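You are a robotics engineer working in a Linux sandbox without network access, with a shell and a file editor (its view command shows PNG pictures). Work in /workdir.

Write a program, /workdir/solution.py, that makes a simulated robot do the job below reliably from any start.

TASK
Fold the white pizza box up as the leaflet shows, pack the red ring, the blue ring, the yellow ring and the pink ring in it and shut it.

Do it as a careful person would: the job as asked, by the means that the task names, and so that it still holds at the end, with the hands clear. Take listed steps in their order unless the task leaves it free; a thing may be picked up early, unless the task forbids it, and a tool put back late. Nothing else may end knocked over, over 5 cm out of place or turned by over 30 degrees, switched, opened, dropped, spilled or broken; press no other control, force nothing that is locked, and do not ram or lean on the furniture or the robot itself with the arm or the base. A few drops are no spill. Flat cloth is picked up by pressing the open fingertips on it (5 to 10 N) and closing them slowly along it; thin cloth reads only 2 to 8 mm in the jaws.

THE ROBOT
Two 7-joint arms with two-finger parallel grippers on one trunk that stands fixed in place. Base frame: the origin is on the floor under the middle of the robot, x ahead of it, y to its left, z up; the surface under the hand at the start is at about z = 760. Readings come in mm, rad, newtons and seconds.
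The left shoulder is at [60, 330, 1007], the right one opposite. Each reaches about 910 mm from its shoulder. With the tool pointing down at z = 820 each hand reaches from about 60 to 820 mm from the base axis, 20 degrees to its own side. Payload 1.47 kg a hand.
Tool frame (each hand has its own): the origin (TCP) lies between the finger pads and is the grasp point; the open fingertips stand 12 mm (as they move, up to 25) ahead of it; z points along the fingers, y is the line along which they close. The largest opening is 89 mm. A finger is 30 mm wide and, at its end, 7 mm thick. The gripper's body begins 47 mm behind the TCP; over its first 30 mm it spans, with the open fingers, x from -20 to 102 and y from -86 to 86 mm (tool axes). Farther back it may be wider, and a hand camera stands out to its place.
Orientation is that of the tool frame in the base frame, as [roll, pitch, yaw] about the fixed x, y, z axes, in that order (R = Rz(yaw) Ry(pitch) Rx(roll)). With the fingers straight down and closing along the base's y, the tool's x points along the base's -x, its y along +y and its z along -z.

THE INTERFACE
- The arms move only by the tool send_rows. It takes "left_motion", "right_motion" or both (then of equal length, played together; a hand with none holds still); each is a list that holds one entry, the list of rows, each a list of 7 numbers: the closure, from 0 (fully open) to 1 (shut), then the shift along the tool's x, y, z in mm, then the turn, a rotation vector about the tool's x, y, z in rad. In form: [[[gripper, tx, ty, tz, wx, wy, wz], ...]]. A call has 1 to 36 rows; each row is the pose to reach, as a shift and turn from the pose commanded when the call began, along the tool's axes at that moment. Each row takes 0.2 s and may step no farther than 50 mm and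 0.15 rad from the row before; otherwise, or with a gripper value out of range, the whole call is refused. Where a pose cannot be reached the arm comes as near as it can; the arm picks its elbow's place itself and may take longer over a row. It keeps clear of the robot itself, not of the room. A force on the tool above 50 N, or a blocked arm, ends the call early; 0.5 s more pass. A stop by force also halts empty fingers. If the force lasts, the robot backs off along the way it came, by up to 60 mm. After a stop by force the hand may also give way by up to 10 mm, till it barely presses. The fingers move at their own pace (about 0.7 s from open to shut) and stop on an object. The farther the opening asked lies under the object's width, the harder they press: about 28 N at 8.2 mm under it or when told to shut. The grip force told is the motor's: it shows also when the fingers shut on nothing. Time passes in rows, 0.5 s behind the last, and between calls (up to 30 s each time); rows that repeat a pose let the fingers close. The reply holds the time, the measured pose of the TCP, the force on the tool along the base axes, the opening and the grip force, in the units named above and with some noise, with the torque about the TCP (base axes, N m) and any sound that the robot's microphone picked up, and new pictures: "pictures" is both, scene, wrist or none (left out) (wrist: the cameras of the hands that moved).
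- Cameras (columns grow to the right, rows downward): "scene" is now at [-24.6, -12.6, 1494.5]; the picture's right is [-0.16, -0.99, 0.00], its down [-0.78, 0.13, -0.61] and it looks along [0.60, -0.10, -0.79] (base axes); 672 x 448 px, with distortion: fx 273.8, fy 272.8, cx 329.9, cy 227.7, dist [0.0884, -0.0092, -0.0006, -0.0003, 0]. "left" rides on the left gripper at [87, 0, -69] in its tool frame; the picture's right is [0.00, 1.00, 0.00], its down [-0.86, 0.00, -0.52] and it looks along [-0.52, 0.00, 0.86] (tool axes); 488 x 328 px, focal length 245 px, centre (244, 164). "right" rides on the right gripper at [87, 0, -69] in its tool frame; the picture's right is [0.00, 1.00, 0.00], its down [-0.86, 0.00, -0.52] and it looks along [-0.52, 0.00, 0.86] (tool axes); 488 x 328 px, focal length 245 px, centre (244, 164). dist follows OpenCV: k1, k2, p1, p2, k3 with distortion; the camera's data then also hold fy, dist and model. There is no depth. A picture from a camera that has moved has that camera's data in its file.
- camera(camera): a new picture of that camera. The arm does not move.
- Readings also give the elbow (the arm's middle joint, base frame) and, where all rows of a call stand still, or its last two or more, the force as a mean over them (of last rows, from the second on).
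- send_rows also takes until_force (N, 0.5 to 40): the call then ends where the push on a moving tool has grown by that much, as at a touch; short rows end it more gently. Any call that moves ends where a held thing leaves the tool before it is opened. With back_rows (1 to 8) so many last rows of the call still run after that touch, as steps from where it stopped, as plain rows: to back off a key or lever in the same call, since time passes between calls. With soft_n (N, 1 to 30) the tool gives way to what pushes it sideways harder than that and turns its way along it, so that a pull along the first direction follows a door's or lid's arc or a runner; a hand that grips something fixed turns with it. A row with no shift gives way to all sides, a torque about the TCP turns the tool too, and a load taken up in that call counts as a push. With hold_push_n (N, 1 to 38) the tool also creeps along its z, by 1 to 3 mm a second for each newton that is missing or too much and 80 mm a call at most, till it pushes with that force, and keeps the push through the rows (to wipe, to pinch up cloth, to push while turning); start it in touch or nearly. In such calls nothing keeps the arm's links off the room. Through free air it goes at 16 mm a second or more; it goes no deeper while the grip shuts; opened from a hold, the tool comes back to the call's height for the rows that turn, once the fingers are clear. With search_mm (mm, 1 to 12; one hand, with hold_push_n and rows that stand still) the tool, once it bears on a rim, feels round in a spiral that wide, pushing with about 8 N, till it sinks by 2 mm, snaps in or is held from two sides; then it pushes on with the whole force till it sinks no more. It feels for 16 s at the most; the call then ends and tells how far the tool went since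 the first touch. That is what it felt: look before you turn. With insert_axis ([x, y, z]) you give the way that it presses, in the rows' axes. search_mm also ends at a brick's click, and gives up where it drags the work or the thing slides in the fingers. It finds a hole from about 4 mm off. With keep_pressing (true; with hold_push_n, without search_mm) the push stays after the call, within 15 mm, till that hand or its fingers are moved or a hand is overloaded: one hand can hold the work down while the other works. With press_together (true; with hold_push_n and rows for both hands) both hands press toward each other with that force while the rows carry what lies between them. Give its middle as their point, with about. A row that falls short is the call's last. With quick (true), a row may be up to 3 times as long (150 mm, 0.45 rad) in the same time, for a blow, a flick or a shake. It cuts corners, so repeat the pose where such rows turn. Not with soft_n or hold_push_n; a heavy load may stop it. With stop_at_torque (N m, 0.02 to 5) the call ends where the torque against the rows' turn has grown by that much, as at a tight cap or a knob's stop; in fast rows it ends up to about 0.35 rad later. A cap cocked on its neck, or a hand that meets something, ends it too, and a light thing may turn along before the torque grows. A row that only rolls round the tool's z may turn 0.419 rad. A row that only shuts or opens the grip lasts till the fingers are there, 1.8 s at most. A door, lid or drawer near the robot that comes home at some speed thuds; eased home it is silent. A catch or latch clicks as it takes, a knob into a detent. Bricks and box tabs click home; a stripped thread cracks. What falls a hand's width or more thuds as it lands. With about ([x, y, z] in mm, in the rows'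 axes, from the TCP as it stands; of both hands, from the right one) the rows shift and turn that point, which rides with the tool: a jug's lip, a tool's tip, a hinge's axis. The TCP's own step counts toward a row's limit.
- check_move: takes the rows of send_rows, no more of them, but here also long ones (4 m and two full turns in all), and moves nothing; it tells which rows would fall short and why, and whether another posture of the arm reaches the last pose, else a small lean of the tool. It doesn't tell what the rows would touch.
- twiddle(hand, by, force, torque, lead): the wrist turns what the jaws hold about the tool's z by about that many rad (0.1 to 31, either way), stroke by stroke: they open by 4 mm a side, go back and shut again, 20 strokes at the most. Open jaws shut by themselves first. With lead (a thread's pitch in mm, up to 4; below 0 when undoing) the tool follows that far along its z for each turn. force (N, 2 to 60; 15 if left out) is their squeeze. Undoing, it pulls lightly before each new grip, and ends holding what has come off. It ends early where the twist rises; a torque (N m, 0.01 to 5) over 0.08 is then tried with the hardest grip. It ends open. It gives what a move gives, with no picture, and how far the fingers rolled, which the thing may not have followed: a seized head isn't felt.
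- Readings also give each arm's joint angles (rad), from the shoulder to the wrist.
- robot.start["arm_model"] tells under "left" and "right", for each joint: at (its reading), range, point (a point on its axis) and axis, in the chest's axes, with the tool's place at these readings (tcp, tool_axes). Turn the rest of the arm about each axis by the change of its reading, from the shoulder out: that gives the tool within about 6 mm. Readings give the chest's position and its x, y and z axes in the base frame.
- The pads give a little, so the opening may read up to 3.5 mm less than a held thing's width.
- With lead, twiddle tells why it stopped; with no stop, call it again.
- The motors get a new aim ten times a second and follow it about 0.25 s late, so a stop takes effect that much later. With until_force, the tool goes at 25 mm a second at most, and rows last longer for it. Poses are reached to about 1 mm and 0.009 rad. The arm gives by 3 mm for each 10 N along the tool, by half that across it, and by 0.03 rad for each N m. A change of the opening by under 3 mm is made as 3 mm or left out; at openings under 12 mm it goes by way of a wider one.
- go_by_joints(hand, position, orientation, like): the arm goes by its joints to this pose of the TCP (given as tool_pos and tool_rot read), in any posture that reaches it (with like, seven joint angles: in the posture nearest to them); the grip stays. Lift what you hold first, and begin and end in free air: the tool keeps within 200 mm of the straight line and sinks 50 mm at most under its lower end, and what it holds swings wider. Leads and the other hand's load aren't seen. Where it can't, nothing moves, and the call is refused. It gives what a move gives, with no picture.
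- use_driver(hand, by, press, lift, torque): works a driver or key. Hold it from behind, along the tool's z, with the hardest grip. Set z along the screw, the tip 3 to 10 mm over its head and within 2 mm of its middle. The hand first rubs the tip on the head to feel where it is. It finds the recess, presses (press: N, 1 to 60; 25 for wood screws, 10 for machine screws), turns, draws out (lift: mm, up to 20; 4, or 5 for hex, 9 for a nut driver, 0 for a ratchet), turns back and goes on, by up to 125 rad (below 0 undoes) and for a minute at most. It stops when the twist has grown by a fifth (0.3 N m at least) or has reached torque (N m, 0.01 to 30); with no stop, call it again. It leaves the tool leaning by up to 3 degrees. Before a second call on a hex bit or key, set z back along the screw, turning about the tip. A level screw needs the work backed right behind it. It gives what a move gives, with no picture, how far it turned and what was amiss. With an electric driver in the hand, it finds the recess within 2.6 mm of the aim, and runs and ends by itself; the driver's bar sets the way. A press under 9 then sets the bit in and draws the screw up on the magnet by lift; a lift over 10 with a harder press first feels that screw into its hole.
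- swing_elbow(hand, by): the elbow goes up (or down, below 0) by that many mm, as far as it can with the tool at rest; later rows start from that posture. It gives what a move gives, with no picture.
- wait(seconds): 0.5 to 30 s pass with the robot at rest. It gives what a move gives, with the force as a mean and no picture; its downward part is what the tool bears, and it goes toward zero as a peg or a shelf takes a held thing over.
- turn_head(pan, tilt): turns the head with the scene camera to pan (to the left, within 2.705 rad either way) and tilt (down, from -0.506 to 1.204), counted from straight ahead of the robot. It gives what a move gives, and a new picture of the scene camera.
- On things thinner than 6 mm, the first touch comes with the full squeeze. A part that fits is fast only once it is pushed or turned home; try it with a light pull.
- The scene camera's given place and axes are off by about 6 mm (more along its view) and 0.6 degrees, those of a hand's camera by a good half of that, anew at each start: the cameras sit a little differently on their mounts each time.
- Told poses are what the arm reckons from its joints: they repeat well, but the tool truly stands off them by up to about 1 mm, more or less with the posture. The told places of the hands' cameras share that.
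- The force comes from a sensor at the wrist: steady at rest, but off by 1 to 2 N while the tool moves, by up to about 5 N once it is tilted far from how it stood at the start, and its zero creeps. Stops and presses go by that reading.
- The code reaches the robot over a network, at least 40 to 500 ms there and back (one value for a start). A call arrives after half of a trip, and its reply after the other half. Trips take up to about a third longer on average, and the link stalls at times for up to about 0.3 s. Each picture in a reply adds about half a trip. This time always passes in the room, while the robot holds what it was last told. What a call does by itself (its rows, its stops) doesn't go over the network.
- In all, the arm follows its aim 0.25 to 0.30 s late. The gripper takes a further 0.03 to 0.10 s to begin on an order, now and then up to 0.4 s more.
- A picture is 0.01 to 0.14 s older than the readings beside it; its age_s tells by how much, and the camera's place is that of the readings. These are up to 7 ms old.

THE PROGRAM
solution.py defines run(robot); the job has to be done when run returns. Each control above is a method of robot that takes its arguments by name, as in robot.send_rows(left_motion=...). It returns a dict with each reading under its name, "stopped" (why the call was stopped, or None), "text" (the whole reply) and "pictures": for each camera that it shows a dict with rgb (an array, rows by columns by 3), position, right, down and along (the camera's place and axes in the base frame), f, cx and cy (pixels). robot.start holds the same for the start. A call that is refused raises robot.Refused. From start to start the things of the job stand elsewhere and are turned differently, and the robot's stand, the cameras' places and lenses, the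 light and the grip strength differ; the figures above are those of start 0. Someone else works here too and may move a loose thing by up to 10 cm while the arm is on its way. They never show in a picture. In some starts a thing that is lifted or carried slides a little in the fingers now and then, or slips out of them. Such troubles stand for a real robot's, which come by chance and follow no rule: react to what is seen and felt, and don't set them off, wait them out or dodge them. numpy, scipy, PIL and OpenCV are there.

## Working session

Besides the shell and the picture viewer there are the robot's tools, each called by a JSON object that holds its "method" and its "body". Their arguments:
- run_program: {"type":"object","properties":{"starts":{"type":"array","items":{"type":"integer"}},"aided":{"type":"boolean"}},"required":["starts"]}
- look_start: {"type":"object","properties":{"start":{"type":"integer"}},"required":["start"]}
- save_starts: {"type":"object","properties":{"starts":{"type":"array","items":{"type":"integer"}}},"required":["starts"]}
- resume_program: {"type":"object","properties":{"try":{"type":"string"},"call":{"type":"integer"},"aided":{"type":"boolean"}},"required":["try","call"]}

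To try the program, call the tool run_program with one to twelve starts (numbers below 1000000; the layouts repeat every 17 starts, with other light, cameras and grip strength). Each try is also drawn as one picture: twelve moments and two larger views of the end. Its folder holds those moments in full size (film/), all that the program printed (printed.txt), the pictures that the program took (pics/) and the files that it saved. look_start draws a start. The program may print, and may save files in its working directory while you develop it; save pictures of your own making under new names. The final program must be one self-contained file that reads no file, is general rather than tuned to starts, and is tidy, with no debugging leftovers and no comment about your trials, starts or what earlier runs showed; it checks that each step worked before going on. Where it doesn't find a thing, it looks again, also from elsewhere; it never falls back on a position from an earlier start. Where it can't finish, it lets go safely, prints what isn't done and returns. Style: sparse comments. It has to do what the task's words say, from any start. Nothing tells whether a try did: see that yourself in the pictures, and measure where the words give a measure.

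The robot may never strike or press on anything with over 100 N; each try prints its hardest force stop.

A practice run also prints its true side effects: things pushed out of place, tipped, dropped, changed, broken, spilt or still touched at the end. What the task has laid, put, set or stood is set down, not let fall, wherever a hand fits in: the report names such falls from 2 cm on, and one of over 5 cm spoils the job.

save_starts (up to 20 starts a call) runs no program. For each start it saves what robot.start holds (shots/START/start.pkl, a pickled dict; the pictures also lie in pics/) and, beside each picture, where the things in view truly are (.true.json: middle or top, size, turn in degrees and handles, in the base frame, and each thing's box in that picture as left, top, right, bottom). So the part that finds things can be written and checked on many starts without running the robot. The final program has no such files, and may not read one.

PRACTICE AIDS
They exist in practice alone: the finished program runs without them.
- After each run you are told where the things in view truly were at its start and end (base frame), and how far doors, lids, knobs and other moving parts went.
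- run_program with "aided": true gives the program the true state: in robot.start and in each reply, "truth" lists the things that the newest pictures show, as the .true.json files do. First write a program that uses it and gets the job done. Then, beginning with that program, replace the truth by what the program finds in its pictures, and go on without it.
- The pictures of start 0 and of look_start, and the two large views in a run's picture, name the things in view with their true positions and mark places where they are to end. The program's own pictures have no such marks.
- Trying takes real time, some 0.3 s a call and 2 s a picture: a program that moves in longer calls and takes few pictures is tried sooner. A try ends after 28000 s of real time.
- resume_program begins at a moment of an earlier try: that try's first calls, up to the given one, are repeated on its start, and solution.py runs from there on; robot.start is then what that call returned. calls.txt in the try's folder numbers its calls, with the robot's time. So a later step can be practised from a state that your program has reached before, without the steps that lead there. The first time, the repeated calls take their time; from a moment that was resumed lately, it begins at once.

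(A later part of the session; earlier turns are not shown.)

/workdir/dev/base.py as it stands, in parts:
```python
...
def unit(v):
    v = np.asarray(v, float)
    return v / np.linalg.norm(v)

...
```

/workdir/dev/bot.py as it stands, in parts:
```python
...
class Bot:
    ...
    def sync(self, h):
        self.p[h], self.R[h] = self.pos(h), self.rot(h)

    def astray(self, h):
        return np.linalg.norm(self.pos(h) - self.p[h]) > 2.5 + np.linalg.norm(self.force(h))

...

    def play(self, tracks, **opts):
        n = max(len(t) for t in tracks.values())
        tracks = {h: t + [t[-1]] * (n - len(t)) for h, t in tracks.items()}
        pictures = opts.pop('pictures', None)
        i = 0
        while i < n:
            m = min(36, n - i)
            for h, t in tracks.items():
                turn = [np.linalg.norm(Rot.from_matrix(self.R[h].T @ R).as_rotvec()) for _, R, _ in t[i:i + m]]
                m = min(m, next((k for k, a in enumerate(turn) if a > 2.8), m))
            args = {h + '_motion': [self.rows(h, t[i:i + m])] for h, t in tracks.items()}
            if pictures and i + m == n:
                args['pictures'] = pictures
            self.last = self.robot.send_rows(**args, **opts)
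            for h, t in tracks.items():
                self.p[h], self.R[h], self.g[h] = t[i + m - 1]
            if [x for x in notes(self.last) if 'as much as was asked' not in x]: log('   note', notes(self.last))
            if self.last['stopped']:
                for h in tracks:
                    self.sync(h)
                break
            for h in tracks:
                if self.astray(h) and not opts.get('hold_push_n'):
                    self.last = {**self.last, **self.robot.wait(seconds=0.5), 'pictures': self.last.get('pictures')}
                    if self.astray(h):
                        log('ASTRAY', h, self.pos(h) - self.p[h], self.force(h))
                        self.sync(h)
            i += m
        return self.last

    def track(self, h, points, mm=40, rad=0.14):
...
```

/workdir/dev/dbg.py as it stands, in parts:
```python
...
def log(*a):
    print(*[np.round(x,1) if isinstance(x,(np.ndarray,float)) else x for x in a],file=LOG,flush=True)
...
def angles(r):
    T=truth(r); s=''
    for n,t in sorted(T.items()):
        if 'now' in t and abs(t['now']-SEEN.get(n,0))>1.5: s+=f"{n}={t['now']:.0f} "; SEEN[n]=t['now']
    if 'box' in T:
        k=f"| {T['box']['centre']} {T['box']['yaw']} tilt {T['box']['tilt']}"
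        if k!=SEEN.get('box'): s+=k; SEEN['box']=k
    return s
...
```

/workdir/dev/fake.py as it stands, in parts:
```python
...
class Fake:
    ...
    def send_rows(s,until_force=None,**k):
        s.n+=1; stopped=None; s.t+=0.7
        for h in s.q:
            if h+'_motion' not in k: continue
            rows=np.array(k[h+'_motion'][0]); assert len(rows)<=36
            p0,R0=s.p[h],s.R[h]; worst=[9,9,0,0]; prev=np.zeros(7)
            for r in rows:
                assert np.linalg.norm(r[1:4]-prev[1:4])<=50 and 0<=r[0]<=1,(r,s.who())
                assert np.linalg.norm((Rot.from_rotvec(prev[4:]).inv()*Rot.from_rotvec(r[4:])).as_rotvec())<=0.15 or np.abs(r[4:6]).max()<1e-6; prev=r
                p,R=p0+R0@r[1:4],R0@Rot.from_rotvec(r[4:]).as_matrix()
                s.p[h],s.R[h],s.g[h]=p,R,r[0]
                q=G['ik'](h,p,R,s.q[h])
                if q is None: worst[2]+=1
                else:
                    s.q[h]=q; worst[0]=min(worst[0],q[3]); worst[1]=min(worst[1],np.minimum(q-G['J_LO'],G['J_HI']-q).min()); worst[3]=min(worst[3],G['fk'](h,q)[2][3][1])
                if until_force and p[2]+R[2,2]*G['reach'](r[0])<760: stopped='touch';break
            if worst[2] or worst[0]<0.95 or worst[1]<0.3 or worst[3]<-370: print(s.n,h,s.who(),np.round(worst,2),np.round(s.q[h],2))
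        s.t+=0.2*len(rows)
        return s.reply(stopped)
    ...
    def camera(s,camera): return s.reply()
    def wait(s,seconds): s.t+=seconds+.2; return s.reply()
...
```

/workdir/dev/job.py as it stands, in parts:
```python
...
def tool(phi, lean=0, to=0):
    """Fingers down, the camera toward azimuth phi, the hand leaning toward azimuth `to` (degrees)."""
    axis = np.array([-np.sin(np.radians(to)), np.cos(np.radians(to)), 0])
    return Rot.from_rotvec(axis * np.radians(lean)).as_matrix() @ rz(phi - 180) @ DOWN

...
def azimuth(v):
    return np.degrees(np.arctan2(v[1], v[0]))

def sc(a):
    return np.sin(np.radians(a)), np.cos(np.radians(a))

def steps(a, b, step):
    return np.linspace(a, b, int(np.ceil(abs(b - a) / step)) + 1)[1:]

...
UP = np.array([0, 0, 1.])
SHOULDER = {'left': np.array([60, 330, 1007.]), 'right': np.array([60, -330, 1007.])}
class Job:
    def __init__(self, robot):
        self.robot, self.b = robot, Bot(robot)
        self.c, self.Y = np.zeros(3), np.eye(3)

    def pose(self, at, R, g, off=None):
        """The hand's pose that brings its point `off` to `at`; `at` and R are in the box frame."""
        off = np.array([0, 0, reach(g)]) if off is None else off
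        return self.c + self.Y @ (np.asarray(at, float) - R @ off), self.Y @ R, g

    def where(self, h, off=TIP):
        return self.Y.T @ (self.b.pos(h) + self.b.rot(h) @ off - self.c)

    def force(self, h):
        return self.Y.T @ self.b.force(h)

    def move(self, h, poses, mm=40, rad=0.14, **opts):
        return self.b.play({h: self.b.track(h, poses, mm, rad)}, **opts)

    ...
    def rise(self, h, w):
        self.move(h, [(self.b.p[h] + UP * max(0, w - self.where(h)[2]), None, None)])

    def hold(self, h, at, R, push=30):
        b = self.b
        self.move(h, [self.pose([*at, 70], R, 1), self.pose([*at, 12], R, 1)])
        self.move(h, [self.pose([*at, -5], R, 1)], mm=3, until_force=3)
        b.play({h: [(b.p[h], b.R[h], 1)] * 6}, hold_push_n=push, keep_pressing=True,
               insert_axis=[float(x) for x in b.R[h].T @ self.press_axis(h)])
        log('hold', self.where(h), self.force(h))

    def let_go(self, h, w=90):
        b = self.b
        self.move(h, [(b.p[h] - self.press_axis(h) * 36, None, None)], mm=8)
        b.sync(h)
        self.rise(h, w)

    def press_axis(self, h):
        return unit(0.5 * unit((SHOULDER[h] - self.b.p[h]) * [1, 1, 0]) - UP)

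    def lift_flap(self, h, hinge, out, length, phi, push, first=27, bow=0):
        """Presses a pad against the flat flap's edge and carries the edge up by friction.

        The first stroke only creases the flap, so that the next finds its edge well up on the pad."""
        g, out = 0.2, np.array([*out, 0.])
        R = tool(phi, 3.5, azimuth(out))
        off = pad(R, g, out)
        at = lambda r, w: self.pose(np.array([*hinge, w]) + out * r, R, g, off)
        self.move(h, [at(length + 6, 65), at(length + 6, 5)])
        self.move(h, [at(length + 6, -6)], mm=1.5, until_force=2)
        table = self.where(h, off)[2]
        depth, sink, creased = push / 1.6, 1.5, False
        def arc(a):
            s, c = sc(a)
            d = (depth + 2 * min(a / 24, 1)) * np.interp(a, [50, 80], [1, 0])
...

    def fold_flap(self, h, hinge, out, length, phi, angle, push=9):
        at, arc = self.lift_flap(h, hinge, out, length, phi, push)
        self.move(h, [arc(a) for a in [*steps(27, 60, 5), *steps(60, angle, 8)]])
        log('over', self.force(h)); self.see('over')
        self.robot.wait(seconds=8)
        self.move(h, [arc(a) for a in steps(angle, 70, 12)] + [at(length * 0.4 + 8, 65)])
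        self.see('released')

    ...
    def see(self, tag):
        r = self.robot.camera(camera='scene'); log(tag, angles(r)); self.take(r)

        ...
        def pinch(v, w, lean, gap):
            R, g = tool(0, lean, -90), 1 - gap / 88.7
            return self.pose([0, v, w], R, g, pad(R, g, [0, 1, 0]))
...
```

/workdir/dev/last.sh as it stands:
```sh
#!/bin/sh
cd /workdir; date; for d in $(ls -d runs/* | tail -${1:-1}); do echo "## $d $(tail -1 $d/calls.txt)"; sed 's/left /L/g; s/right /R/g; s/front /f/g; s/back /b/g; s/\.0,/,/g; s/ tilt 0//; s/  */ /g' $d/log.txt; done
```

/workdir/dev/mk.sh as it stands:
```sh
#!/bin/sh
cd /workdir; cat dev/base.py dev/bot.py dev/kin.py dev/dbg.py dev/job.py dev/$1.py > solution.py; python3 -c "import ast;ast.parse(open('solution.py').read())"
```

```bash
cd /workdir; dev/last.sh 1
```

```text
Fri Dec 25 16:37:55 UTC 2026
## runs/021_start2 126 250.6 s camera
start fwall=90 inner wall=111 Lbear=88 Lfear=90 Lside=88 Rbear=88 Rfear=90 Rside=88 wall top=69 | [495, 102, 761.0] -4.0
eased [ 2.7 -72.9 10.7] [-1.2 2.1 0.8] 14.0 1.0
 inner wall=109 wall top=66 
ASTRAY R[-3.3 0.4 -8.2] [-0.8 2.7 -0.9]
moved [ 18.6 -72.8 13.8] [-1. 2.6 -0.9] 14.0 1.0
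 inner wall=113 wall top=60 
hard [ 18.6 -73.7 14.2] [-2. 4.1 -5. ] 9.2 27.7
 inner wall=119 | [495, 102, 762.0] -4.0
drag [ 18.6 -73.7 14. ] [-5.5 0.5 0.1] 9.2 27.7
 | [495, 102, 761.0] -4.0
drag [ 18.2 -73.7 14. ] [-10.9 -4.1 8.8] 9.2 28.3
 
drag [ 18.6 -73.8 14.1] [-14. -6.1 17.5] 9.2 28.0
 
light [ 21.7 -73.9 11. ] [ 0.1 3. -0.1] 9.2 7.4
 
ASTRAY L[ -8.3 0.6 -19.4] [-0.2 -0.1 -0.1]
Labove [-48. -69.4 68. ] [-0.4 1.9 0.8] 9.2 7.3
 | [497, 101, 764.0] -4.0
press [-48.1 -70.6 55.6] [-1. 3.4 3.5] 9.2 7.5
 | [497, 100, 762.0] -3.0
press [-47.3 -70.9 53.6] [-4.3 5.6 13.9] 9.2 7.4
 inner wall=117 wall top=63 | [497, 99, 763.0] -4.0 tilt 1
press [-47.1 -70.6 52.5] [-8.8 8.4 24.5] 9.6 7.9
 inner wall=108 wall top=72 | [498, 99, 763.0] -4.0 tilt 1
 note ['heard: click, click']
press [-47.5 -70.9 51.4] [-11.2 10.4 34. ] 10.0 8.4
 inner wall=99 wall top=81 | [498, 99, 763.0] -3.0 tilt 1
ASTRAY R[ 3.1 -2.6 3.6] [ 0.5 -2.3 1.2]
open [ 21.9 -71.9 17.6] [ 0.6 -2.3 1.2] 44.8 0.0
 | [497, 99, 761.0] -3.0
```

```bash
cd /workdir
python3 - <<'E'
s=open('dev/job.py').read()
s=s.replace('''    def hold(self, h, at, R, push=30):
        b = self.b
        self.move(h, [self.pose([*at, 70], R, 1), self.pose([*at, 12], R, 1)])
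        self.move(h, [self.pose([*at, -5], R, 1)], mm=3, until_force=3)
''','''    def hold(self, h, at, R, push=30, w=0, slant=0.5):
        b = self.b
        self.move(h, [self.pose([*at, 75], R, 1), self.pose([*at, w + 12], R, 1)])
        self.move(h, [self.pose([*at, w - 5], R, 1)], mm=3, until_force=3)
        self.axis[h] = unit(slant * unit((SHOULDER[h] - b.p[h]) * [1, 1, 0]) - UP)
''').replace("self.press_axis(h)","self.axis[h]")
a=s.index("    def press_axis"); e=s.index("    def lift_flap")
s=s[:a]+s[e:]
s=s.replace("self.c, self.Y = np.zeros(3), np.eye(3)","self.c, self.Y, self.axis = np.zeros(3), np.eye(3), {}")
s=s.replace("def lift_flap(self, h, hinge, out, length, phi, push, first=27, bow=0):","def lift_flap(self, h, hinge, out, length, phi, push, first=27, bow=0, g=0.2):")
s=s.replace("        g, out = 0.2, np.array([*out, 0.])\n","        out = np.array([*out, 0.])\n")
s=s.replace("        R = tool(phi, 3.5, azimuth(out))\n","        R = tool(phi, 3.5 if g < 0.3 else 5.5, azimuth(out))\n")
s=s.replace("""angle, push=9):
        at, arc = self.lift_flap(h, hinge, out, length, phi, push)""","""angle, push=9, g=0.2):
        at, arc = self.lift_flap(h, hinge, out, length, phi, push, g=g)""")
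s+='''
    def raise_lid(self, h):
        at, arc = self.lift_flap(h, (0, 76.5), (0, 1), 191.5, 0, 5, first=22, bow=1)
        self.see('lifted')
        self.move(h, [arc(a) for a in steps(22, 90, 5)])
        log('lid up', self.force(h)); self.see('up')
        self.robot.wait(seconds=4)
        self.move(h, [at(191.5 * sc(a)[1] + 1.3, 1.3 + 191.5 * sc(a)[0] - 20) for a in steps(90, 44, 8)] + [at(160, 230)])
        self.see('released')

    def close_lid(self, h):
        R = tool(0, 30, 90)
        edge = np.array([0, -5.5 * np.sign(R[1, 1]), 24.8])
        def behind(a):
            s, c = sc(a)
            if a <= 90:
                v, w = np.array([76.5, 1.3]) + 170 * np.array([c, s]) + 1.3 * np.array([s, -c])
            else:
                v, w = np.array([76.5, 49]) + np.interp(a, [90, 150], [122, 95]) * np.array([c, s]) + 1.3 * np.array([s, -c])
            return self.pose([0, v, w], R, 1, edge)
        self.move(h, [self.pose([0, 250, 200], R, 1), behind(36)])
        a0 = 36
        for a1 in (90, 115, 130, 145, 160, 168, 174, 180, 183):
            self.move(h, [behind(a) for a in steps(a0, a1, 4)]); a0 = a1
            log('close', a1, self.where(h), self.force(h), self.force('right')); self.see('  ')
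'''
open('dev/job.py','w').write(s)
E
cat > dev/m5.py <<'E'

def run(robot):
    j = Job(robot); b = j.b; j.see('start'); b.g['left']=1
    j.move('left',[j.pose([-40,230,90],tool(90),.2)])
    j.rise('right',80)
    R=tool(0,19,-100)
    j.move('right',[j.pose([0,100,90],R,1)])
    j.hold('right',(0,140),R)
    j.fold_flap('left',(-70.5,222),(-1,0),40.5,90,147)
    j.fold_flap('left',(70.5,222),(1,0),40.5,90,152)
    j.fold_flap('left',(20,267),(0,1),38,0,178,g=0.5)
    j.let_go('right',80)
    R=tool(0,25,-90)
    j.hold('right',(0,-10),R)
    j.raise_lid('left')
    j.let_go('right',80)
    j.see('state')
E
dev/mk.sh m5; python3 dev/fake.py 497 99 -3 530 106 5 530 0 -5 2>&1 | cut -c1-200 | grep -v 'run:4[0-9][0-9] \[' | head -30
```

```text
== [497.0, 99.0, -3.0]
2 right run:431>rise:272 [   2.17    0.29    0.   -375.96] [ 0.55 -0.41 -0.2   2.17 -0.08  1.38 -2.76]
5 right run:434>hold:276 [9 9 4 0] [ 0.65 -0.35 -0.19  2.21 -0.1   1.22 -3.03]
6 right run:434>hold:277 [9 9 5 0] [ 0.65 -0.35 -0.19  2.21 -0.1   1.22 -3.03]
7 right run:434>hold:279 [9 9 6 0] [ 0.65 -0.35 -0.19  2.21 -0.1   1.22 -3.03]
8 left run:435>fold_flap:327>lift_flap:297 [9 9 4 0] [ 1.68 -0.75 -1.06  2.23 -0.65  1.39 -3.05]
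9 left run:435>fold_flap:327>lift_flap:298 [9 9 6 0] [ 1.68 -0.75 -1.06  2.23 -0.65  1.39 -3.05]
10 left run:435>fold_flap:327>lift_flap:310 [9 9 5 0] [ 1.68 -0.75 -1.06  2.23 -0.65  1.39 -3.05]
11 left run:435>fold_flap:327>lift_flap:315 [ 9  9 10  0] [ 1.68 -0.75 -1.06  2.23 -0.65  1.39 -3.05]
12 left run:435>fold_flap:327>lift_flap:322 [9 9 7 0] [ 1.68 -0.75 -1.06  2.23 -0.65  1.39 -3.05]
13 left run:435>fold_flap:327>lift_flap:310 [9 9 5 0] [ 1.68 -0.75 -1.06  2.23 -0.65  1.39 -3.05]
14 left run:435>fold_flap:327>lift_flap:315 [ 9  9 10  0] [ 1.68 -0.75 -1.06  2.23 -0.65  1.39 -3.05]
15 left run:435>fold_flap:328 [ 9  9 18  0] [ 1.68 -0.75 -1.06  2.23 -0.65  1.39 -3.05]
16 left run:435>fold_flap:331 [9 9 9 0] [ 1.68 -0.75 -1.06  2.23 -0.65  1.39 -3.05]
17 left run:436>fold_flap:327>lift_flap:297 [9 9 6 0] [ 1.68 -0.75 -1.06  2.23 -0.65  1.39 -3.05]
18 left run:436>fold_flap:327>lift_flap:298 [9 9 6 0] [ 1.68 -0.75 -1.06  2.23 -0.65  1.39 -3.05]
19 left run:436>fold_flap:327>lift_flap:310 [9 9 5 0] [ 1.68 -0.75 -1.06  2.23 -0.65  1.39 -3.05]
20 left run:436>fold_flap:327>lift_flap:315 [ 9  9 10  0] [ 1.68 -0.75 -1.06  2.23 -0.65  1.39 -3.05]
21 left run:436>fold_flap:327>lift_flap:322 [9 9 7 0] [ 1.68 -0.75 -1.06  2.23 -0.65  1.39 -3.05]
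22 left run:436>fold_flap:327>lift_flap:310 [9 9 5 0] [ 1.68 -0.75 -1.06  2.23 -0.65  1.39 -3.05]
23 left run:436>fold_flap:327>lift_flap:315 [ 9  9 10  0] [ 1.68 -0.75 -1.06  2.23 -0.65  1.39 -3.05]
24 left run:436>fold_flap:328 [ 9  9 19  0] [ 1.68 -0.75 -1.06  2.23 -0.65  1.39 -3.05]
25 left run:436>fold_flap:331 [9 9 9 0] [ 1.68 -0.75 -1.06  2.23 -0.65  1.39 -3.05]
26 left run:437>fold_flap:327>lift_flap:297 [ 9  9 14  0] [ 1.68 -0.75 -1.06  2.23 -0.65  1.39 -3.05]
27 left run:437>fold_flap:327>lift_flap:298 [9 9 6 0] [ 1.68 -0.75 -1.06  2.23 -0.65  1.39 -3.05]
28 left run:437>fold_flap:327>lift_flap:310 [9 9 5 0] [ 1.68 -0.75 -1.06  2.23 -0.65  1.39 -3.05]
29 left run:437>fold_flap:327>lift_flap:315 [ 9  9 10  0] [ 1.68 -0.75 -1.06  2.23 -0.65  1.39 -3.05]
30 left run:437>fold_flap:327>lift_flap:322 [9 9 7 0] [ 1.68 -0.75 -1.06  2.23 -0.65  1.39 -3.05]
31 left run:437>fold_flap:327>lift_flap:310 [9 9 5 0] [ 1.68 -0.75 -1.06  2.23 -0.65  1.39 -3.05]
32 left run:437>fold_flap:327>lift_flap:315 [ 9  9 10  0] [ 1.68 -0.75 -1.06  2.23 -0.65  1.39 -3.05]
```

```bash
cd /workdir; python3 - <<'E'
s=open('dev/fake.py').read()
s=s.replace("        s.p={};","        if os.environ.get('MID'): s.q={'left':np.array([.4,.3,0,2.,0,.8,1.9]),'right':np.array([.5,.3,0,2.,0.3,.8,.4])}\n        s.p={};")
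s=s.replace("if worst[2] or worst[0]<0.95 or worst[1]<0.3 or worst[3]<-370: print","if (worst[2] or worst[0]<0.95 or worst[1]<0.3 or worst[3]<-370) and s.told<8: s.told+=1; print").replace("s.n=0","s.n=0;s.told=0")
open('dev/fake.py','w').write(s)
E
MID=1 python3 dev/fake.py 497 99 -3 530 106 5 530 0 -5 2>&1 | cut -c1-200
```

```text
== [497.0, 99.0, -3.0]
time 140 calls 49
== [530.0, 106.0, 5.0]
time 140 calls 49
== [530.0, 0.0, -5.0]
time 139 calls 49
```

{"method": "resume_program", "body": {"try": "021_start2", "call": 126, "aided": true}}

```text
start 2: the program ran to its end; ended at 412 s after 71 calls; force stops 0; side effects: none; picture: runs/022_start2/film.png
truly, at the start (base frame, mm): white pizza box middle [496.0, 101.0, 761.0], turned -4.0 degrees; red ring middle [596.0, -242.0, 780.0], turned 81.0 degrees; white pizza box inside top [496.0, 103.0, 763.0], turned -4.0 degrees; blue ring middle [610.0, -159.0, 780.0], turned 81.0 degrees; yellow ring middle [512.0, -229.0, 780.0], turned 81.0 degrees; pink ring middle [526.0, -145.0, 780.0], turned 81.0 degrees; white pizza box left side middle [395.0, 108.0, 761.0], turned to 0.0 degrees (shut 90.0, open 0.0); white pizza box left front ear middle [389.0, 5.0, 761.0], turned to -0.0 degrees (shut 90.0, open 0.0); white pizza box left back ear middle [402.0, 208.0, 761.0], turned to 0.0 degrees (shut 90.0, open 0.0); white pizza box front wall middle [489.0, 1.0, 761.0], turned to -0.0 degrees (shut 90.0, open 0.0); white pizza box back wall middle [502.0, 202.0, 761.0], turned to -0.0 degrees (shut 90.0, open 0.0); white pizza box wall top middle [487.0, -27.0, 761.0], turned to -0.0 degrees (shut 90.0, open 0.0); white pizza box inner wall middle [485.0, -54.0, 761.0], turned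 to -0.0 degrees (shut 90.0, open 0.0); white pizza box left lid wing middle [419.0, 306.0, 761.0], turned to 0.0 degrees (shut 90.0, open 0.0); white pizza box right side middle [596.0, 95.0, 761.0], turned to 0.0 degrees (shut 90.0, open 0.0); white pizza box lid middle [508.0, 297.0, 761.0], turned to -0.0 degrees (shut 90.0, open 0.0)
truly, at the end (base frame, mm): white pizza box middle [494.0, 94.0, 762.0], turned -3.0 degrees; red ring middle [596.0, -242.0, 780.0], turned 81.0 degrees; white pizza box inside top [494.0, 96.0, 763.0], turned -3.0 degrees; blue ring middle [610.0, -159.0, 780.0], turned 81.0 degrees; yellow ring middle [512.0, -229.0, 780.0], turned 81.0 degrees; pink ring middle [526.0, -145.0, 780.0], turned 81.0 degrees; white pizza box wall top middle [489.0, 21.0, 810.0], turned to 82.0 degrees (shut 90.0, open 0.0); white pizza box inner wall middle [489.0, 25.0, 787.0], turned to 97.1 degrees (shut 90.0, open 0.0); white pizza box front wall middle [489.0, 18.0, 786.0], turned to 89.4 degrees (shut 90.0, open 0.0); white pizza box right front ear middle [537.0, 18.0, 786.0], turned to 89.6 degrees (shut 90.0, open 0.0); white pizza box right side middle [570.0, 90.0, 786.0], turned to 88.8 degrees (shut 90.0, open 0.0); white pizza box left side middle [417.0, 99.0, 786.0], turned to 88.8 degrees (shut 90.0, open 0.0); white pizza box right back ear middle [548.0, 166.0, 786.0], turned to 87.4 degrees (shut 90.0, open 0.0); white pizza box left back ear middle [448.0, 171.0, 786.0], turned to 87.7 degrees (shut 90.0, open 0.0); white pizza box back wall middle [500.0, 195.0, 762.0], turned to -0.0 degrees (shut 90.0, open 0.0); white pizza box lid flap middle [508.0, 342.0, 828.0], turned to 103.1 degrees (shut 90.0, open 0.0)
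truly, parts that move: white pizza box left side turns from 90 (shut) to 0 (open) degrees: 0 at the start, 0 to 88.8 on the way, 88.8 at the end; white pizza box left front ear turns from 90 (shut) to 0 (open) degrees: -0 at the start, -0 to -0 on the way, -0 at the end; white pizza box left back ear turns from 90 (shut) to 0 (open) degrees: 0 at the start, 0 to 87.9 on the way, 87.7 at the end; white pizza box front wall turns from 90 (shut) to 0 (open) degrees: -0 at the start, -0 to 90.5 on the way, 89.4 at the end; white pizza box back wall turns from 90 (shut) to 0 (open) degrees: -0 at the start, -2.9 to 0.3 on the way, -0 at the end; white pizza box wall top turns from 90 (shut) to 0 (open) degrees: -0 at the start, -0 to 82.2 on the way, 82 at the end; white pizza box inner wall turns from 90 (shut) to 0 (open) degrees: -0 at the start, -0 to 118.6 on the way, 97.1 at the end; white pizza box left lid wing turns from 90 (shut) to 0 (open) degrees: 0 at the start, 0 to 142.7 on the way, 84.5 at the end
```

```bash
cd /workdir; dev/last.sh 1
```

```text
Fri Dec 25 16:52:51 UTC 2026
## runs/022_start2 197 411.3 s camera
start fwall=90 inner wall=99 Lbear=88 Lside=89 Rbear=88 Rfear=90 Rside=89 wall top=80 | [497, 99, 761.0] -3.0
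ASTRAY R[-2.4 4.2 -3.6] [0. 0.1 0.1]
hold [ -0.6 139.3 3.4] [ 4.4 8.4 23.7]
in 0.1 [-110.9 222.4 -0.4] [-9.4 -0.6 4.7]
up 5.4 0.9 [-107.7 222.7 13.1] [-9. 0. -1.5]
pass Llid wing=5 | [496, 98, 762.0] -3.0
in 0.1 [-111. 222.3 -0.4] [-9.1 -0.1 4.4]
up 5.4 0.9 [-109.1 222.4 6.7] [-10.6 0.4 -0.6]
over [-2. -0.9 3.3]
over Llid wing=142 | [494, 97, 762.0] -4.0
released Llid wing=85 
in 0.4 [111. 222.7 1.7] [ 8.7 0.5 -0.2]
up 5.8 3.4 [105.1 223.6 16.6] [ 9.1 1. -0.8]
pass Rlid wing=7 
in 0.4 [110.5 222.3 0.8] [8.5 0.2 1. ]
up 5.8 3.4 [106.5 222.9 11.9] [11.3 0.2 0. ]
over [ 0.9 -0.3 4.4]
over Rlid wing=144 | [494, 97, 762.0] -3.0
released Rlid wing=86 
in 0.7 [ 20.8 306.2 0.2] [0.5 9.4 0.1]
up 5.3 3.2 [ 21. 302.8 14.6] [ 0.1 11.2 1. ]
pass lid flap=7 
in 0.7 [ 21.4 305.7 0.2] [0.8 8.1 1.7]
up 5.3 3.2 [ 21.3 303.4 9.2] [ 0.4 11.3 0.8]
over [-1.9 0.8 5.9]
over lid flap=172 | [494, 96, 762.0] -3.0
released lid flap=103 
ASTRAY R[-10.6 -13.8 -32.4] [-0.2 -0.2 2.7]
hold [ 1.3 -15.4 14. ] [ 2.2 1.4 29. ]
in 1.4 [ -0.1 267.5 0.8] [0.2 4.3 1.2]
up 3.5 2.6 [ -0.3 252.5 70.7] [0. 6.3 2. ]
pass inner wall=97 wall top=82 | [493, 94, 764.0] -3.0 tilt 2
in 1.4 [ 0. 268. 0.6] [-0.1 4.6 0.8]
up 3.5 2.6 [ 0.9 258.3 43.8] [-1.2 14.3 3.8]
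lifted lid=18 lid flap=117 | [493, 93, 761.0] -3.0
lid up [0. 0. 0.3]
up bwall=-3 lid=20 | [493, 93, 762.0] -4.0 tilt 1
released lid flap=103 | [493, 93, 762.0] -4.0
ASTRAY R[ -9.9 -9. -24.8] [-0.2 0. -0.1]
state bwall=-0 | [494, 94, 762.0] -3.0
```

View /workdir/runs/022_start2/film.png

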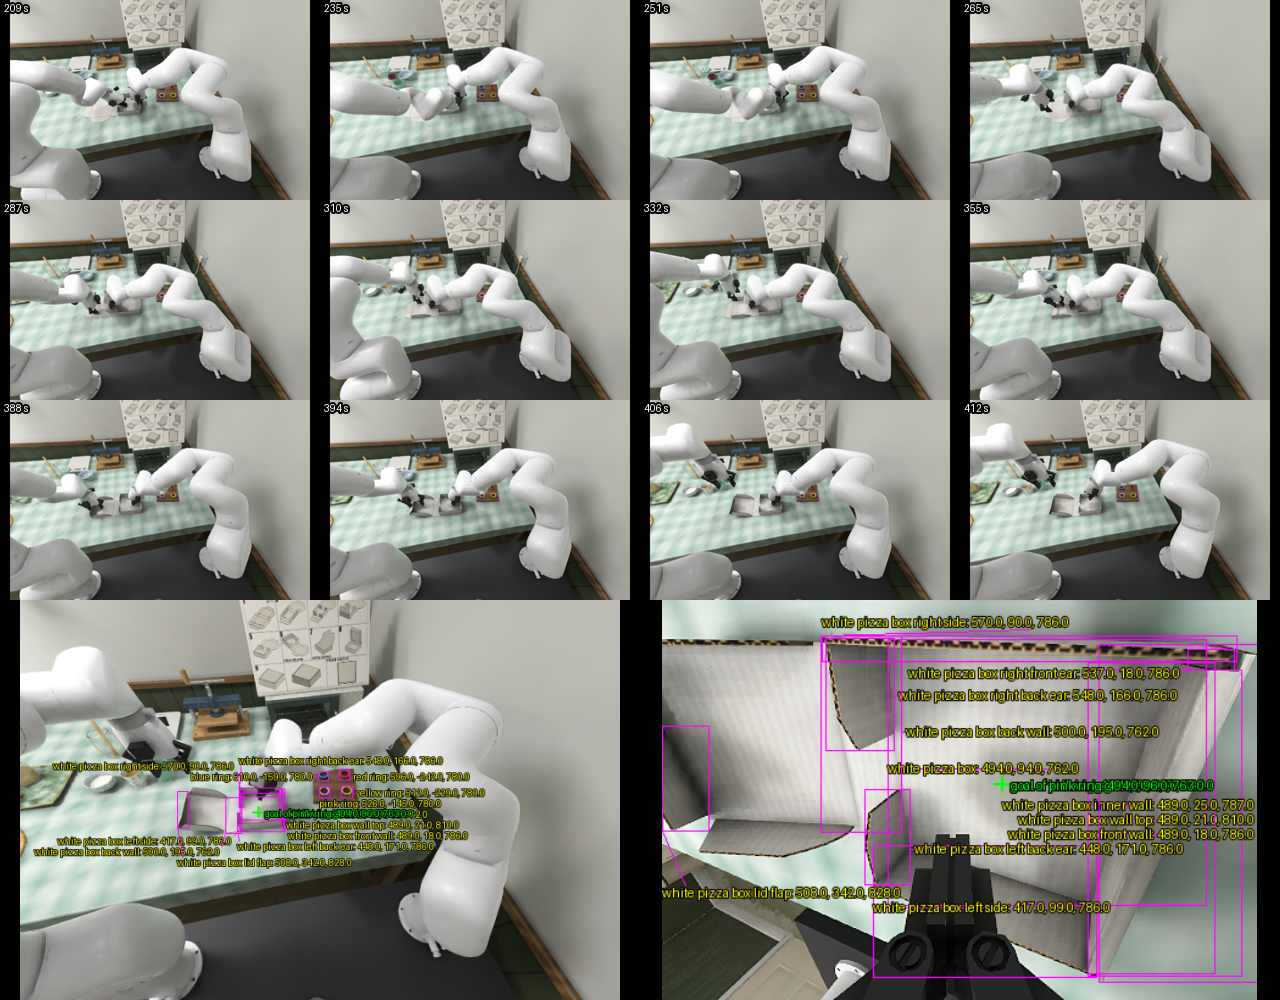

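```bash
cd /workdir; ls runs/022_start2/pics | grep png | tail -8; ls runs/022_start2/film; grep -n camera runs/022_start2/calls.txt | tail -9; tail -32 runs/022_start2/calls.txt | tr '\n' ';'
```

```text
198_scene.png
202_scene.png
205_scene.png
218_scene.png
221_scene.png
223_scene.png
226_scene.png
230_scene.png
00_209s.png
01_235s.png
02_251s.png
03_265s.png
04_287s.png
05_310s.png
06_332s.png
07_355s.png
08_388s.png
09_394s.png
10_406s.png
11_412s.png
160:160 331.7 s camera
166:166 344.6 s camera
170:170 354.9 s camera
173:173 367.2 s camera
185:185 388.9 s camera
188:188 394.3 s camera
190:190 398.5 s camera
193:193 406.4 s camera
197:197 411.3 s camera
166 344.6 s camera;167 346.5 s send_rows;168 349.4 s send_rows;169 354.6 s send_rows;170 354.9 s camera;171 363.9 s wait;172 366.9 s send_rows;173 367.2 s camera;174 369.2 s send_rows;175 370.5 s wait;176 371.9 s send_rows;177 373.9 s send_rows;178 375.1 s send_rows;179 377.2 s send_rows;180 378.6 s send_rows;181 380.3 s send_rows;182 382.0 s send_rows;183 384.6 s send_rows;184 388.5 s send_rows;185 388.9 s camera;186 390.8 s send_rows;187 394.0 s send_rows;188 394.3 s camera;189 398.1 s send_rows;190 398.5 s camera;191 403.4 s wait;192 406.1 s send_rows;193 406.4 s camera;194 408.4 s send_rows;195 409.7 s wait;196 410.9 s send_rows;197 411.3 s camera;
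```

```bash
cd /workdir
python3 - <<'E'
s=open('dev/job.py').read()
a=s.index("    def raise_lid")
s=s[:a]+'''    def raise_lid(self, h):
        def grip(a, g, back=0):
            turn = Rot.from_euler('x', a, degrees=True)
            R = Rot.from_euler('x', a + 8 * min(1, a / 15), degrees=True).as_matrix() @ tool(90, 35, 90)
            return self.pose(turn.apply([-71.5, 135, 15]) + [0, 76.5, 1.3], R, g, np.array([0, 0, 25. + back]))
        self.move(h, [self.pose([-71.5, 250, 90], tool(90, 35, 90), 0.6), grip(0, 0.6, 35), grip(0, 0.6)])
        self.move(h, [grip(0, 1)] * 4)
        log('wing', self.b.last[h + '_opening'], self.force(h))
        self.move(h, [grip(a, 1) for a in steps(0, 52, 5)])
        log('raised', self.force(h)); self.see('raised')
        self.robot.wait(seconds=2)
        self.move(h, [grip(a, 1) for a in steps(52, 27, 6)])
        self.move(h, [grip(27, 0.6)] * 3 + [grip(27, 0.6, 50)])
        self.see('let go')
        self.move(h, [self.pose([-40, 300, 150], tool(45, 30, 90), 1), self.pose([0, 290, 50], tool(0, 45, 90), 1), self.behind_lid(12)])
        self.move(h, [self.behind_lid(a) for a in steps(12, 91, 5)])
        log('lid up', self.force(h)); self.see('up')
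        self.robot.wait(seconds=3)
        self.move(h, [self.behind_lid(a) for a in steps(91, 36, 8)])
        self.see('released')

    def behind_lid(self, a):
        R = tool(0, np.interp(a, [50, 120], [45, 30]), 90)
        edge = np.array([0, -5.5 * np.sign(R[1, 1]), 24.8])
        s, c = sc(a)
        if a <= 90:
            v, w = np.array([76.5, 1.3]) + 170 * np.array([c, s]) + 1.3 * np.array([s, -c])
        else:
            v, w = np.array([76.5, 49]) + np.interp(a, [90, 150], [122, 95]) * np.array([c, s]) + 1.3 * np.array([s, -c])
        return self.pose([0, v, w], R, 1, edge * [1, np.interp(a, [130, 165], [1, -1]), 1])

    def close_lid(self, h):
        a0 = 36
        for a1 in (90, 115, 130, 145, 160, 168, 174, 180, 184):
            self.move(h, [self.behind_lid(a) for a in steps(a0, a1, 4)]); a0 = a1
            log('close', a1, self.where(h), self.force(h), self.force('right'))
            r = self.robot.camera(camera=h); log('   ', angles(r)); self.see('   ')
'''
s=s.replace("self.axis[h] * 36","self.axis[h] * 48").replace("[(b.p[h], b.R[h], 1)] * 6, ","[(b.p[h], b.R[h], 1)] * 8, ").replace("[(b.p[h], b.R[h], 1)] * 6}","[(b.p[h], b.R[h], 1)] * 8}")
s=s.replace('''        self.move(h, [(b.p[h] - self.axis[h] * 48, None, None)], mm=8)
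        b.sync(h)
''','''        b.play({h: b.track(h, [(b.p[h] - self.axis[h] * 48, None, None)], 10) + [(b.p[h] - self.axis[h] * 48, b.R[h], 1)]}, check=False)
        b.sync(h)
''')
open('dev/job.py','w').write(s)
s=open('dev/bot.py').read()
s=s.replace("def play(self, tracks, **opts)","def play(self, tracks, check=True, **opts)").replace("if self.astray(h) and not","if check and self.astray(h) and not")
open('dev/bot.py','w').write(s)
E
cat > dev/m6.py <<'E'

def run(robot):
    j = Job(robot); b = j.b; j.see('start'); b.g['right']=1
    j.axis['right']=unit(0.5 * unit((SHOULDER['right'] - b.p['right']) * [1, 1, 0]) - UP)
    j.let_go('right',80)
    j.hold('right',(20,5),tool(0,22,-90))
    j.see('held')
    j.raise_lid('left')
    j.let_go('right',80)
    j.see('state')
    j.hold('right',(0,-77),tool(0,24,-90),push=22,w=50,slant=0.3)
    j.see('held')
    j.close_lid('left')
    robot.wait(seconds=5)
    j.move('left',[j.behind_lid(178),j.behind_lid(170),j.behind_lid(150),j.behind_lid(120)],mm=5)
    log(angles(robot.camera(camera='left'))); j.see('off')
    j.let_go('right',120)
    robot.wait(seconds=10)
    log(angles(robot.camera(camera='left'))); j.see('later')
E
dev/mk.sh m6; MID=1 python3 dev/fake.py 497 99 -3 530 106 5 530 0 -5 2>&1 | cut -c1-200
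```

```text
== [497.0, 99.0, -3.0]
time 81 calls 30
== [530.0, 106.0, 5.0]
time 81 calls 30
== [530.0, 0.0, -5.0]
time 80 calls 30
```

{"method": "resume_program", "body": {"try": "022_start2", "call": 173, "aided": true}}

```text
start 2: the program ran to its end; ended at 472 s after 64 calls; force stops 0; side effects: none; picture: runs/023_start2/film.png
truly, at the start (base frame, mm): white pizza box middle [496.0, 101.0, 761.0], turned -4.0 degrees; red ring middle [596.0, -242.0, 780.0], turned 81.0 degrees; white pizza box inside top [496.0, 103.0, 763.0], turned -4.0 degrees; blue ring middle [610.0, -159.0, 780.0], turned 81.0 degrees; yellow ring middle [512.0, -229.0, 780.0], turned 81.0 degrees; pink ring middle [526.0, -145.0, 780.0], turned 81.0 degrees; white pizza box left side middle [395.0, 108.0, 761.0], turned to 0.0 degrees (shut 90.0, open 0.0); white pizza box left front ear middle [389.0, 5.0, 761.0], turned to -0.0 degrees (shut 90.0, open 0.0); white pizza box left back ear middle [402.0, 208.0, 761.0], turned to 0.0 degrees (shut 90.0, open 0.0); white pizza box front wall middle [489.0, 1.0, 761.0], turned to -0.0 degrees (shut 90.0, open 0.0); white pizza box back wall middle [502.0, 202.0, 761.0], turned to -0.0 degrees (shut 90.0, open 0.0); white pizza box wall top middle [487.0, -27.0, 761.0], turned to -0.0 degrees (shut 90.0, open 0.0); white pizza box inner wall middle [485.0, -54.0, 761.0], turned to -0.0 degrees (shut 90.0, open 0.0); white pizza box left lid wing middle [419.0, 306.0, 761.0], turned to 0.0 degrees (shut 90.0, open 0.0); white pizza box right side middle [596.0, 95.0, 761.0], turned to 0.0 degrees (shut 90.0, open 0.0); white pizza box lid middle [508.0, 297.0, 761.0], turned to -0.0 degrees (shut 90.0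, open 0.0)
truly, at the end (base frame, mm): white pizza box middle [494.0, 94.0, 761.0], turned -4.0 degrees; red ring middle [596.0, -242.0, 780.0], turned 81.0 degrees; blue ring middle [610.0, -159.0, 780.0], turned 81.0 degrees; yellow ring middle [512.0, -229.0, 780.0], turned 81.0 degrees; pink ring middle [526.0, -145.0, 780.0], turned 81.0 degrees; white pizza box lid flap middle [491.0, 44.0, 857.0], turned to 102.6 degrees (shut 90.0, open 0.0); white pizza box lid middle [496.0, 112.0, 843.0], turned to 68.4 degrees (shut 90.0, open 0.0); white pizza box wall top middle [489.0, 20.0, 810.0], turned to 79.7 degrees (shut 90.0, open 0.0); white pizza box inner wall middle [490.0, 24.0, 787.0], turned to 99.3 degrees (shut 90.0, open 0.0); white pizza box front wall middle [489.0, 17.0, 786.0], turned to 89.5 degrees (shut 90.0, open 0.0); white pizza box right lid wing middle [567.0, 96.0, 828.0], turned to 87.4 degrees (shut 90.0, open 0.0); white pizza box left lid wing middle [422.0, 106.0, 828.0], turned to 87.4 degrees (shut 90.0, open 0.0); white pizza box right front ear middle [537.0, 17.0, 786.0], turned to 89.6 degrees (shut 90.0, open 0.0); white pizza box back wall middle [500.0, 173.0, 786.0], turned to 83.9 degrees (shut 90.0, open 0.0); white pizza box right back ear middle [549.0, 164.0, 786.0], turned to 89.2 degrees (shut 90.0, open 0.0); white pizza box right side middle [571.0, 88.0, 786.0], turned to 89.5 degrees (shut 90.0, open 0.0)
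truly, parts that move: white pizza box left side turns from 90 (shut) to 0 (open) degrees: 0 at the start, 0 to 89.5 on the way, 89.5 at the end; white pizza box left front ear turns from 90 (shut) to 0 (open) degrees: -0 at the start, -0 to 90.8 on the way, 90.8 at the end; white pizza box left back ear turns from 90 (shut) to 0 (open) degrees: 0 at the start, 0 to 90 on the way, 89.2 at the end; white pizza box front wall turns from 90 (shut) to 0 (open) degrees: -0 at the start, -0 to 90.5 on the way, 89.5 at the end; white pizza box back wall turns from 90 (shut) to 0 (open) degrees: -0 at the start, -0.2 to 90.5 on the way, 83.9 at the end; white pizza box wall top turns from 90 (shut) to 0 (open) degrees: -0 at the start, -0 to 79.9 on the way, 79.7 at the end; white pizza box inner wall turns from 90 (shut) to 0 (open) degrees: -0 at the start, -0 to 99.3 on the way, 99.3 at the end; white pizza box left lid wing turns from 90 (shut) to 0 (open) degrees: 0 at the start, 0 to 142.7 on the way, 87.4 at the end
```

```bash
cd /workdir; dev/last.sh 1
```

```text
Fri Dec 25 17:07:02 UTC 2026
## runs/023_start2 237 471.8 s camera
start inner wall=99 Lbear=88 Llid wing=84 Lside=89 lid flap=103 Rlid wing=86 Rside=89 wall top=80 | [494, 96, 762.0] -3.0
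hold [20.3 5.4 3.1] [ 5.4 8.4 27.7]
held fwall=90 Lfear=90 Rbear=88 Rfear=90 | [494, 97, 761.0] -3.0
wing 2.8 [-1.6 -2.2 0.7]
raised [-1.9 -2.2 -3.9]
raised Llid wing=90 lid=10 | [494, 96, 761.0] -4.0
let go bwall=15 Llid wing=85 
lid up [-0.6 0.8 0.2]
up bwall=56 lid=46 | [494, 93, 761.0] -4.0
released lid=22 | [493, 93, 761.0] -4.0
state 
hold [ 0.4 -75.2 49.7] [-3.9 -1.5 24.5]
held | [494, 93, 762.0] -4.0
close 90 [ 0.1 82. 167.9] [0.1 0.7 0.2] [-3.4 -1.4 24.2]
 bwall=58 lid=42 | [494, 93, 762.0] -4.0 tilt 1
 
close 115 [ 0.3 35.3 146.8] [-0.6 0.6 0.6] [-3. -0.6 24. ]
 bwall=74 lid=46 | [494, 94, 762.0] -4.0
 
close 130 [ -0.1 14.6 126.9] [-0.1 -0. 1. ] [-1.7 -0.5 23.5]
 bwall=86 Lbear=89 
 lid=45 
close 145 [ -0.1 -2.1 105.3] [0.2 0.1 1.6] [-1.8 -0.5 23.3]
 bwall=90 Llid wing=86 lid=55 
 
close 160 [ 0.1 -16.1 84.7] [0.5 0.6 1.2] [-1.9 -0.7 23.7]
 lid=70 
 
close 168 [ 0.2 -21.3 73.1] [0.3 0.1 1.2] [-1.7 -0.6 23.5]
 lid=77 
 
close 174 [ 0.6 -22.6 63.2] [0.9 0.7 1.8] [-1.6 -0.5 23.5]
 lid=83 
 
close 180 [ 0.6 -23.7 53.4] [ 0.3 -0.3 1.6] [-1.7 -0.4 23.4]
 lid=89 
 
close 184 [ 0.5 -23.5 47.5] [-0.4 0.3 4.2] [-1.7 -0.4 23.5]
 lid=93 Rlid wing=88 | [494, 94, 761.0] -4.0
 
bwall=84 lid=71 Rbear=89 | [494, 94, 762.0] -4.0
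off 
lid=68 | [494, 94, 761.0] -4.0
later 
```

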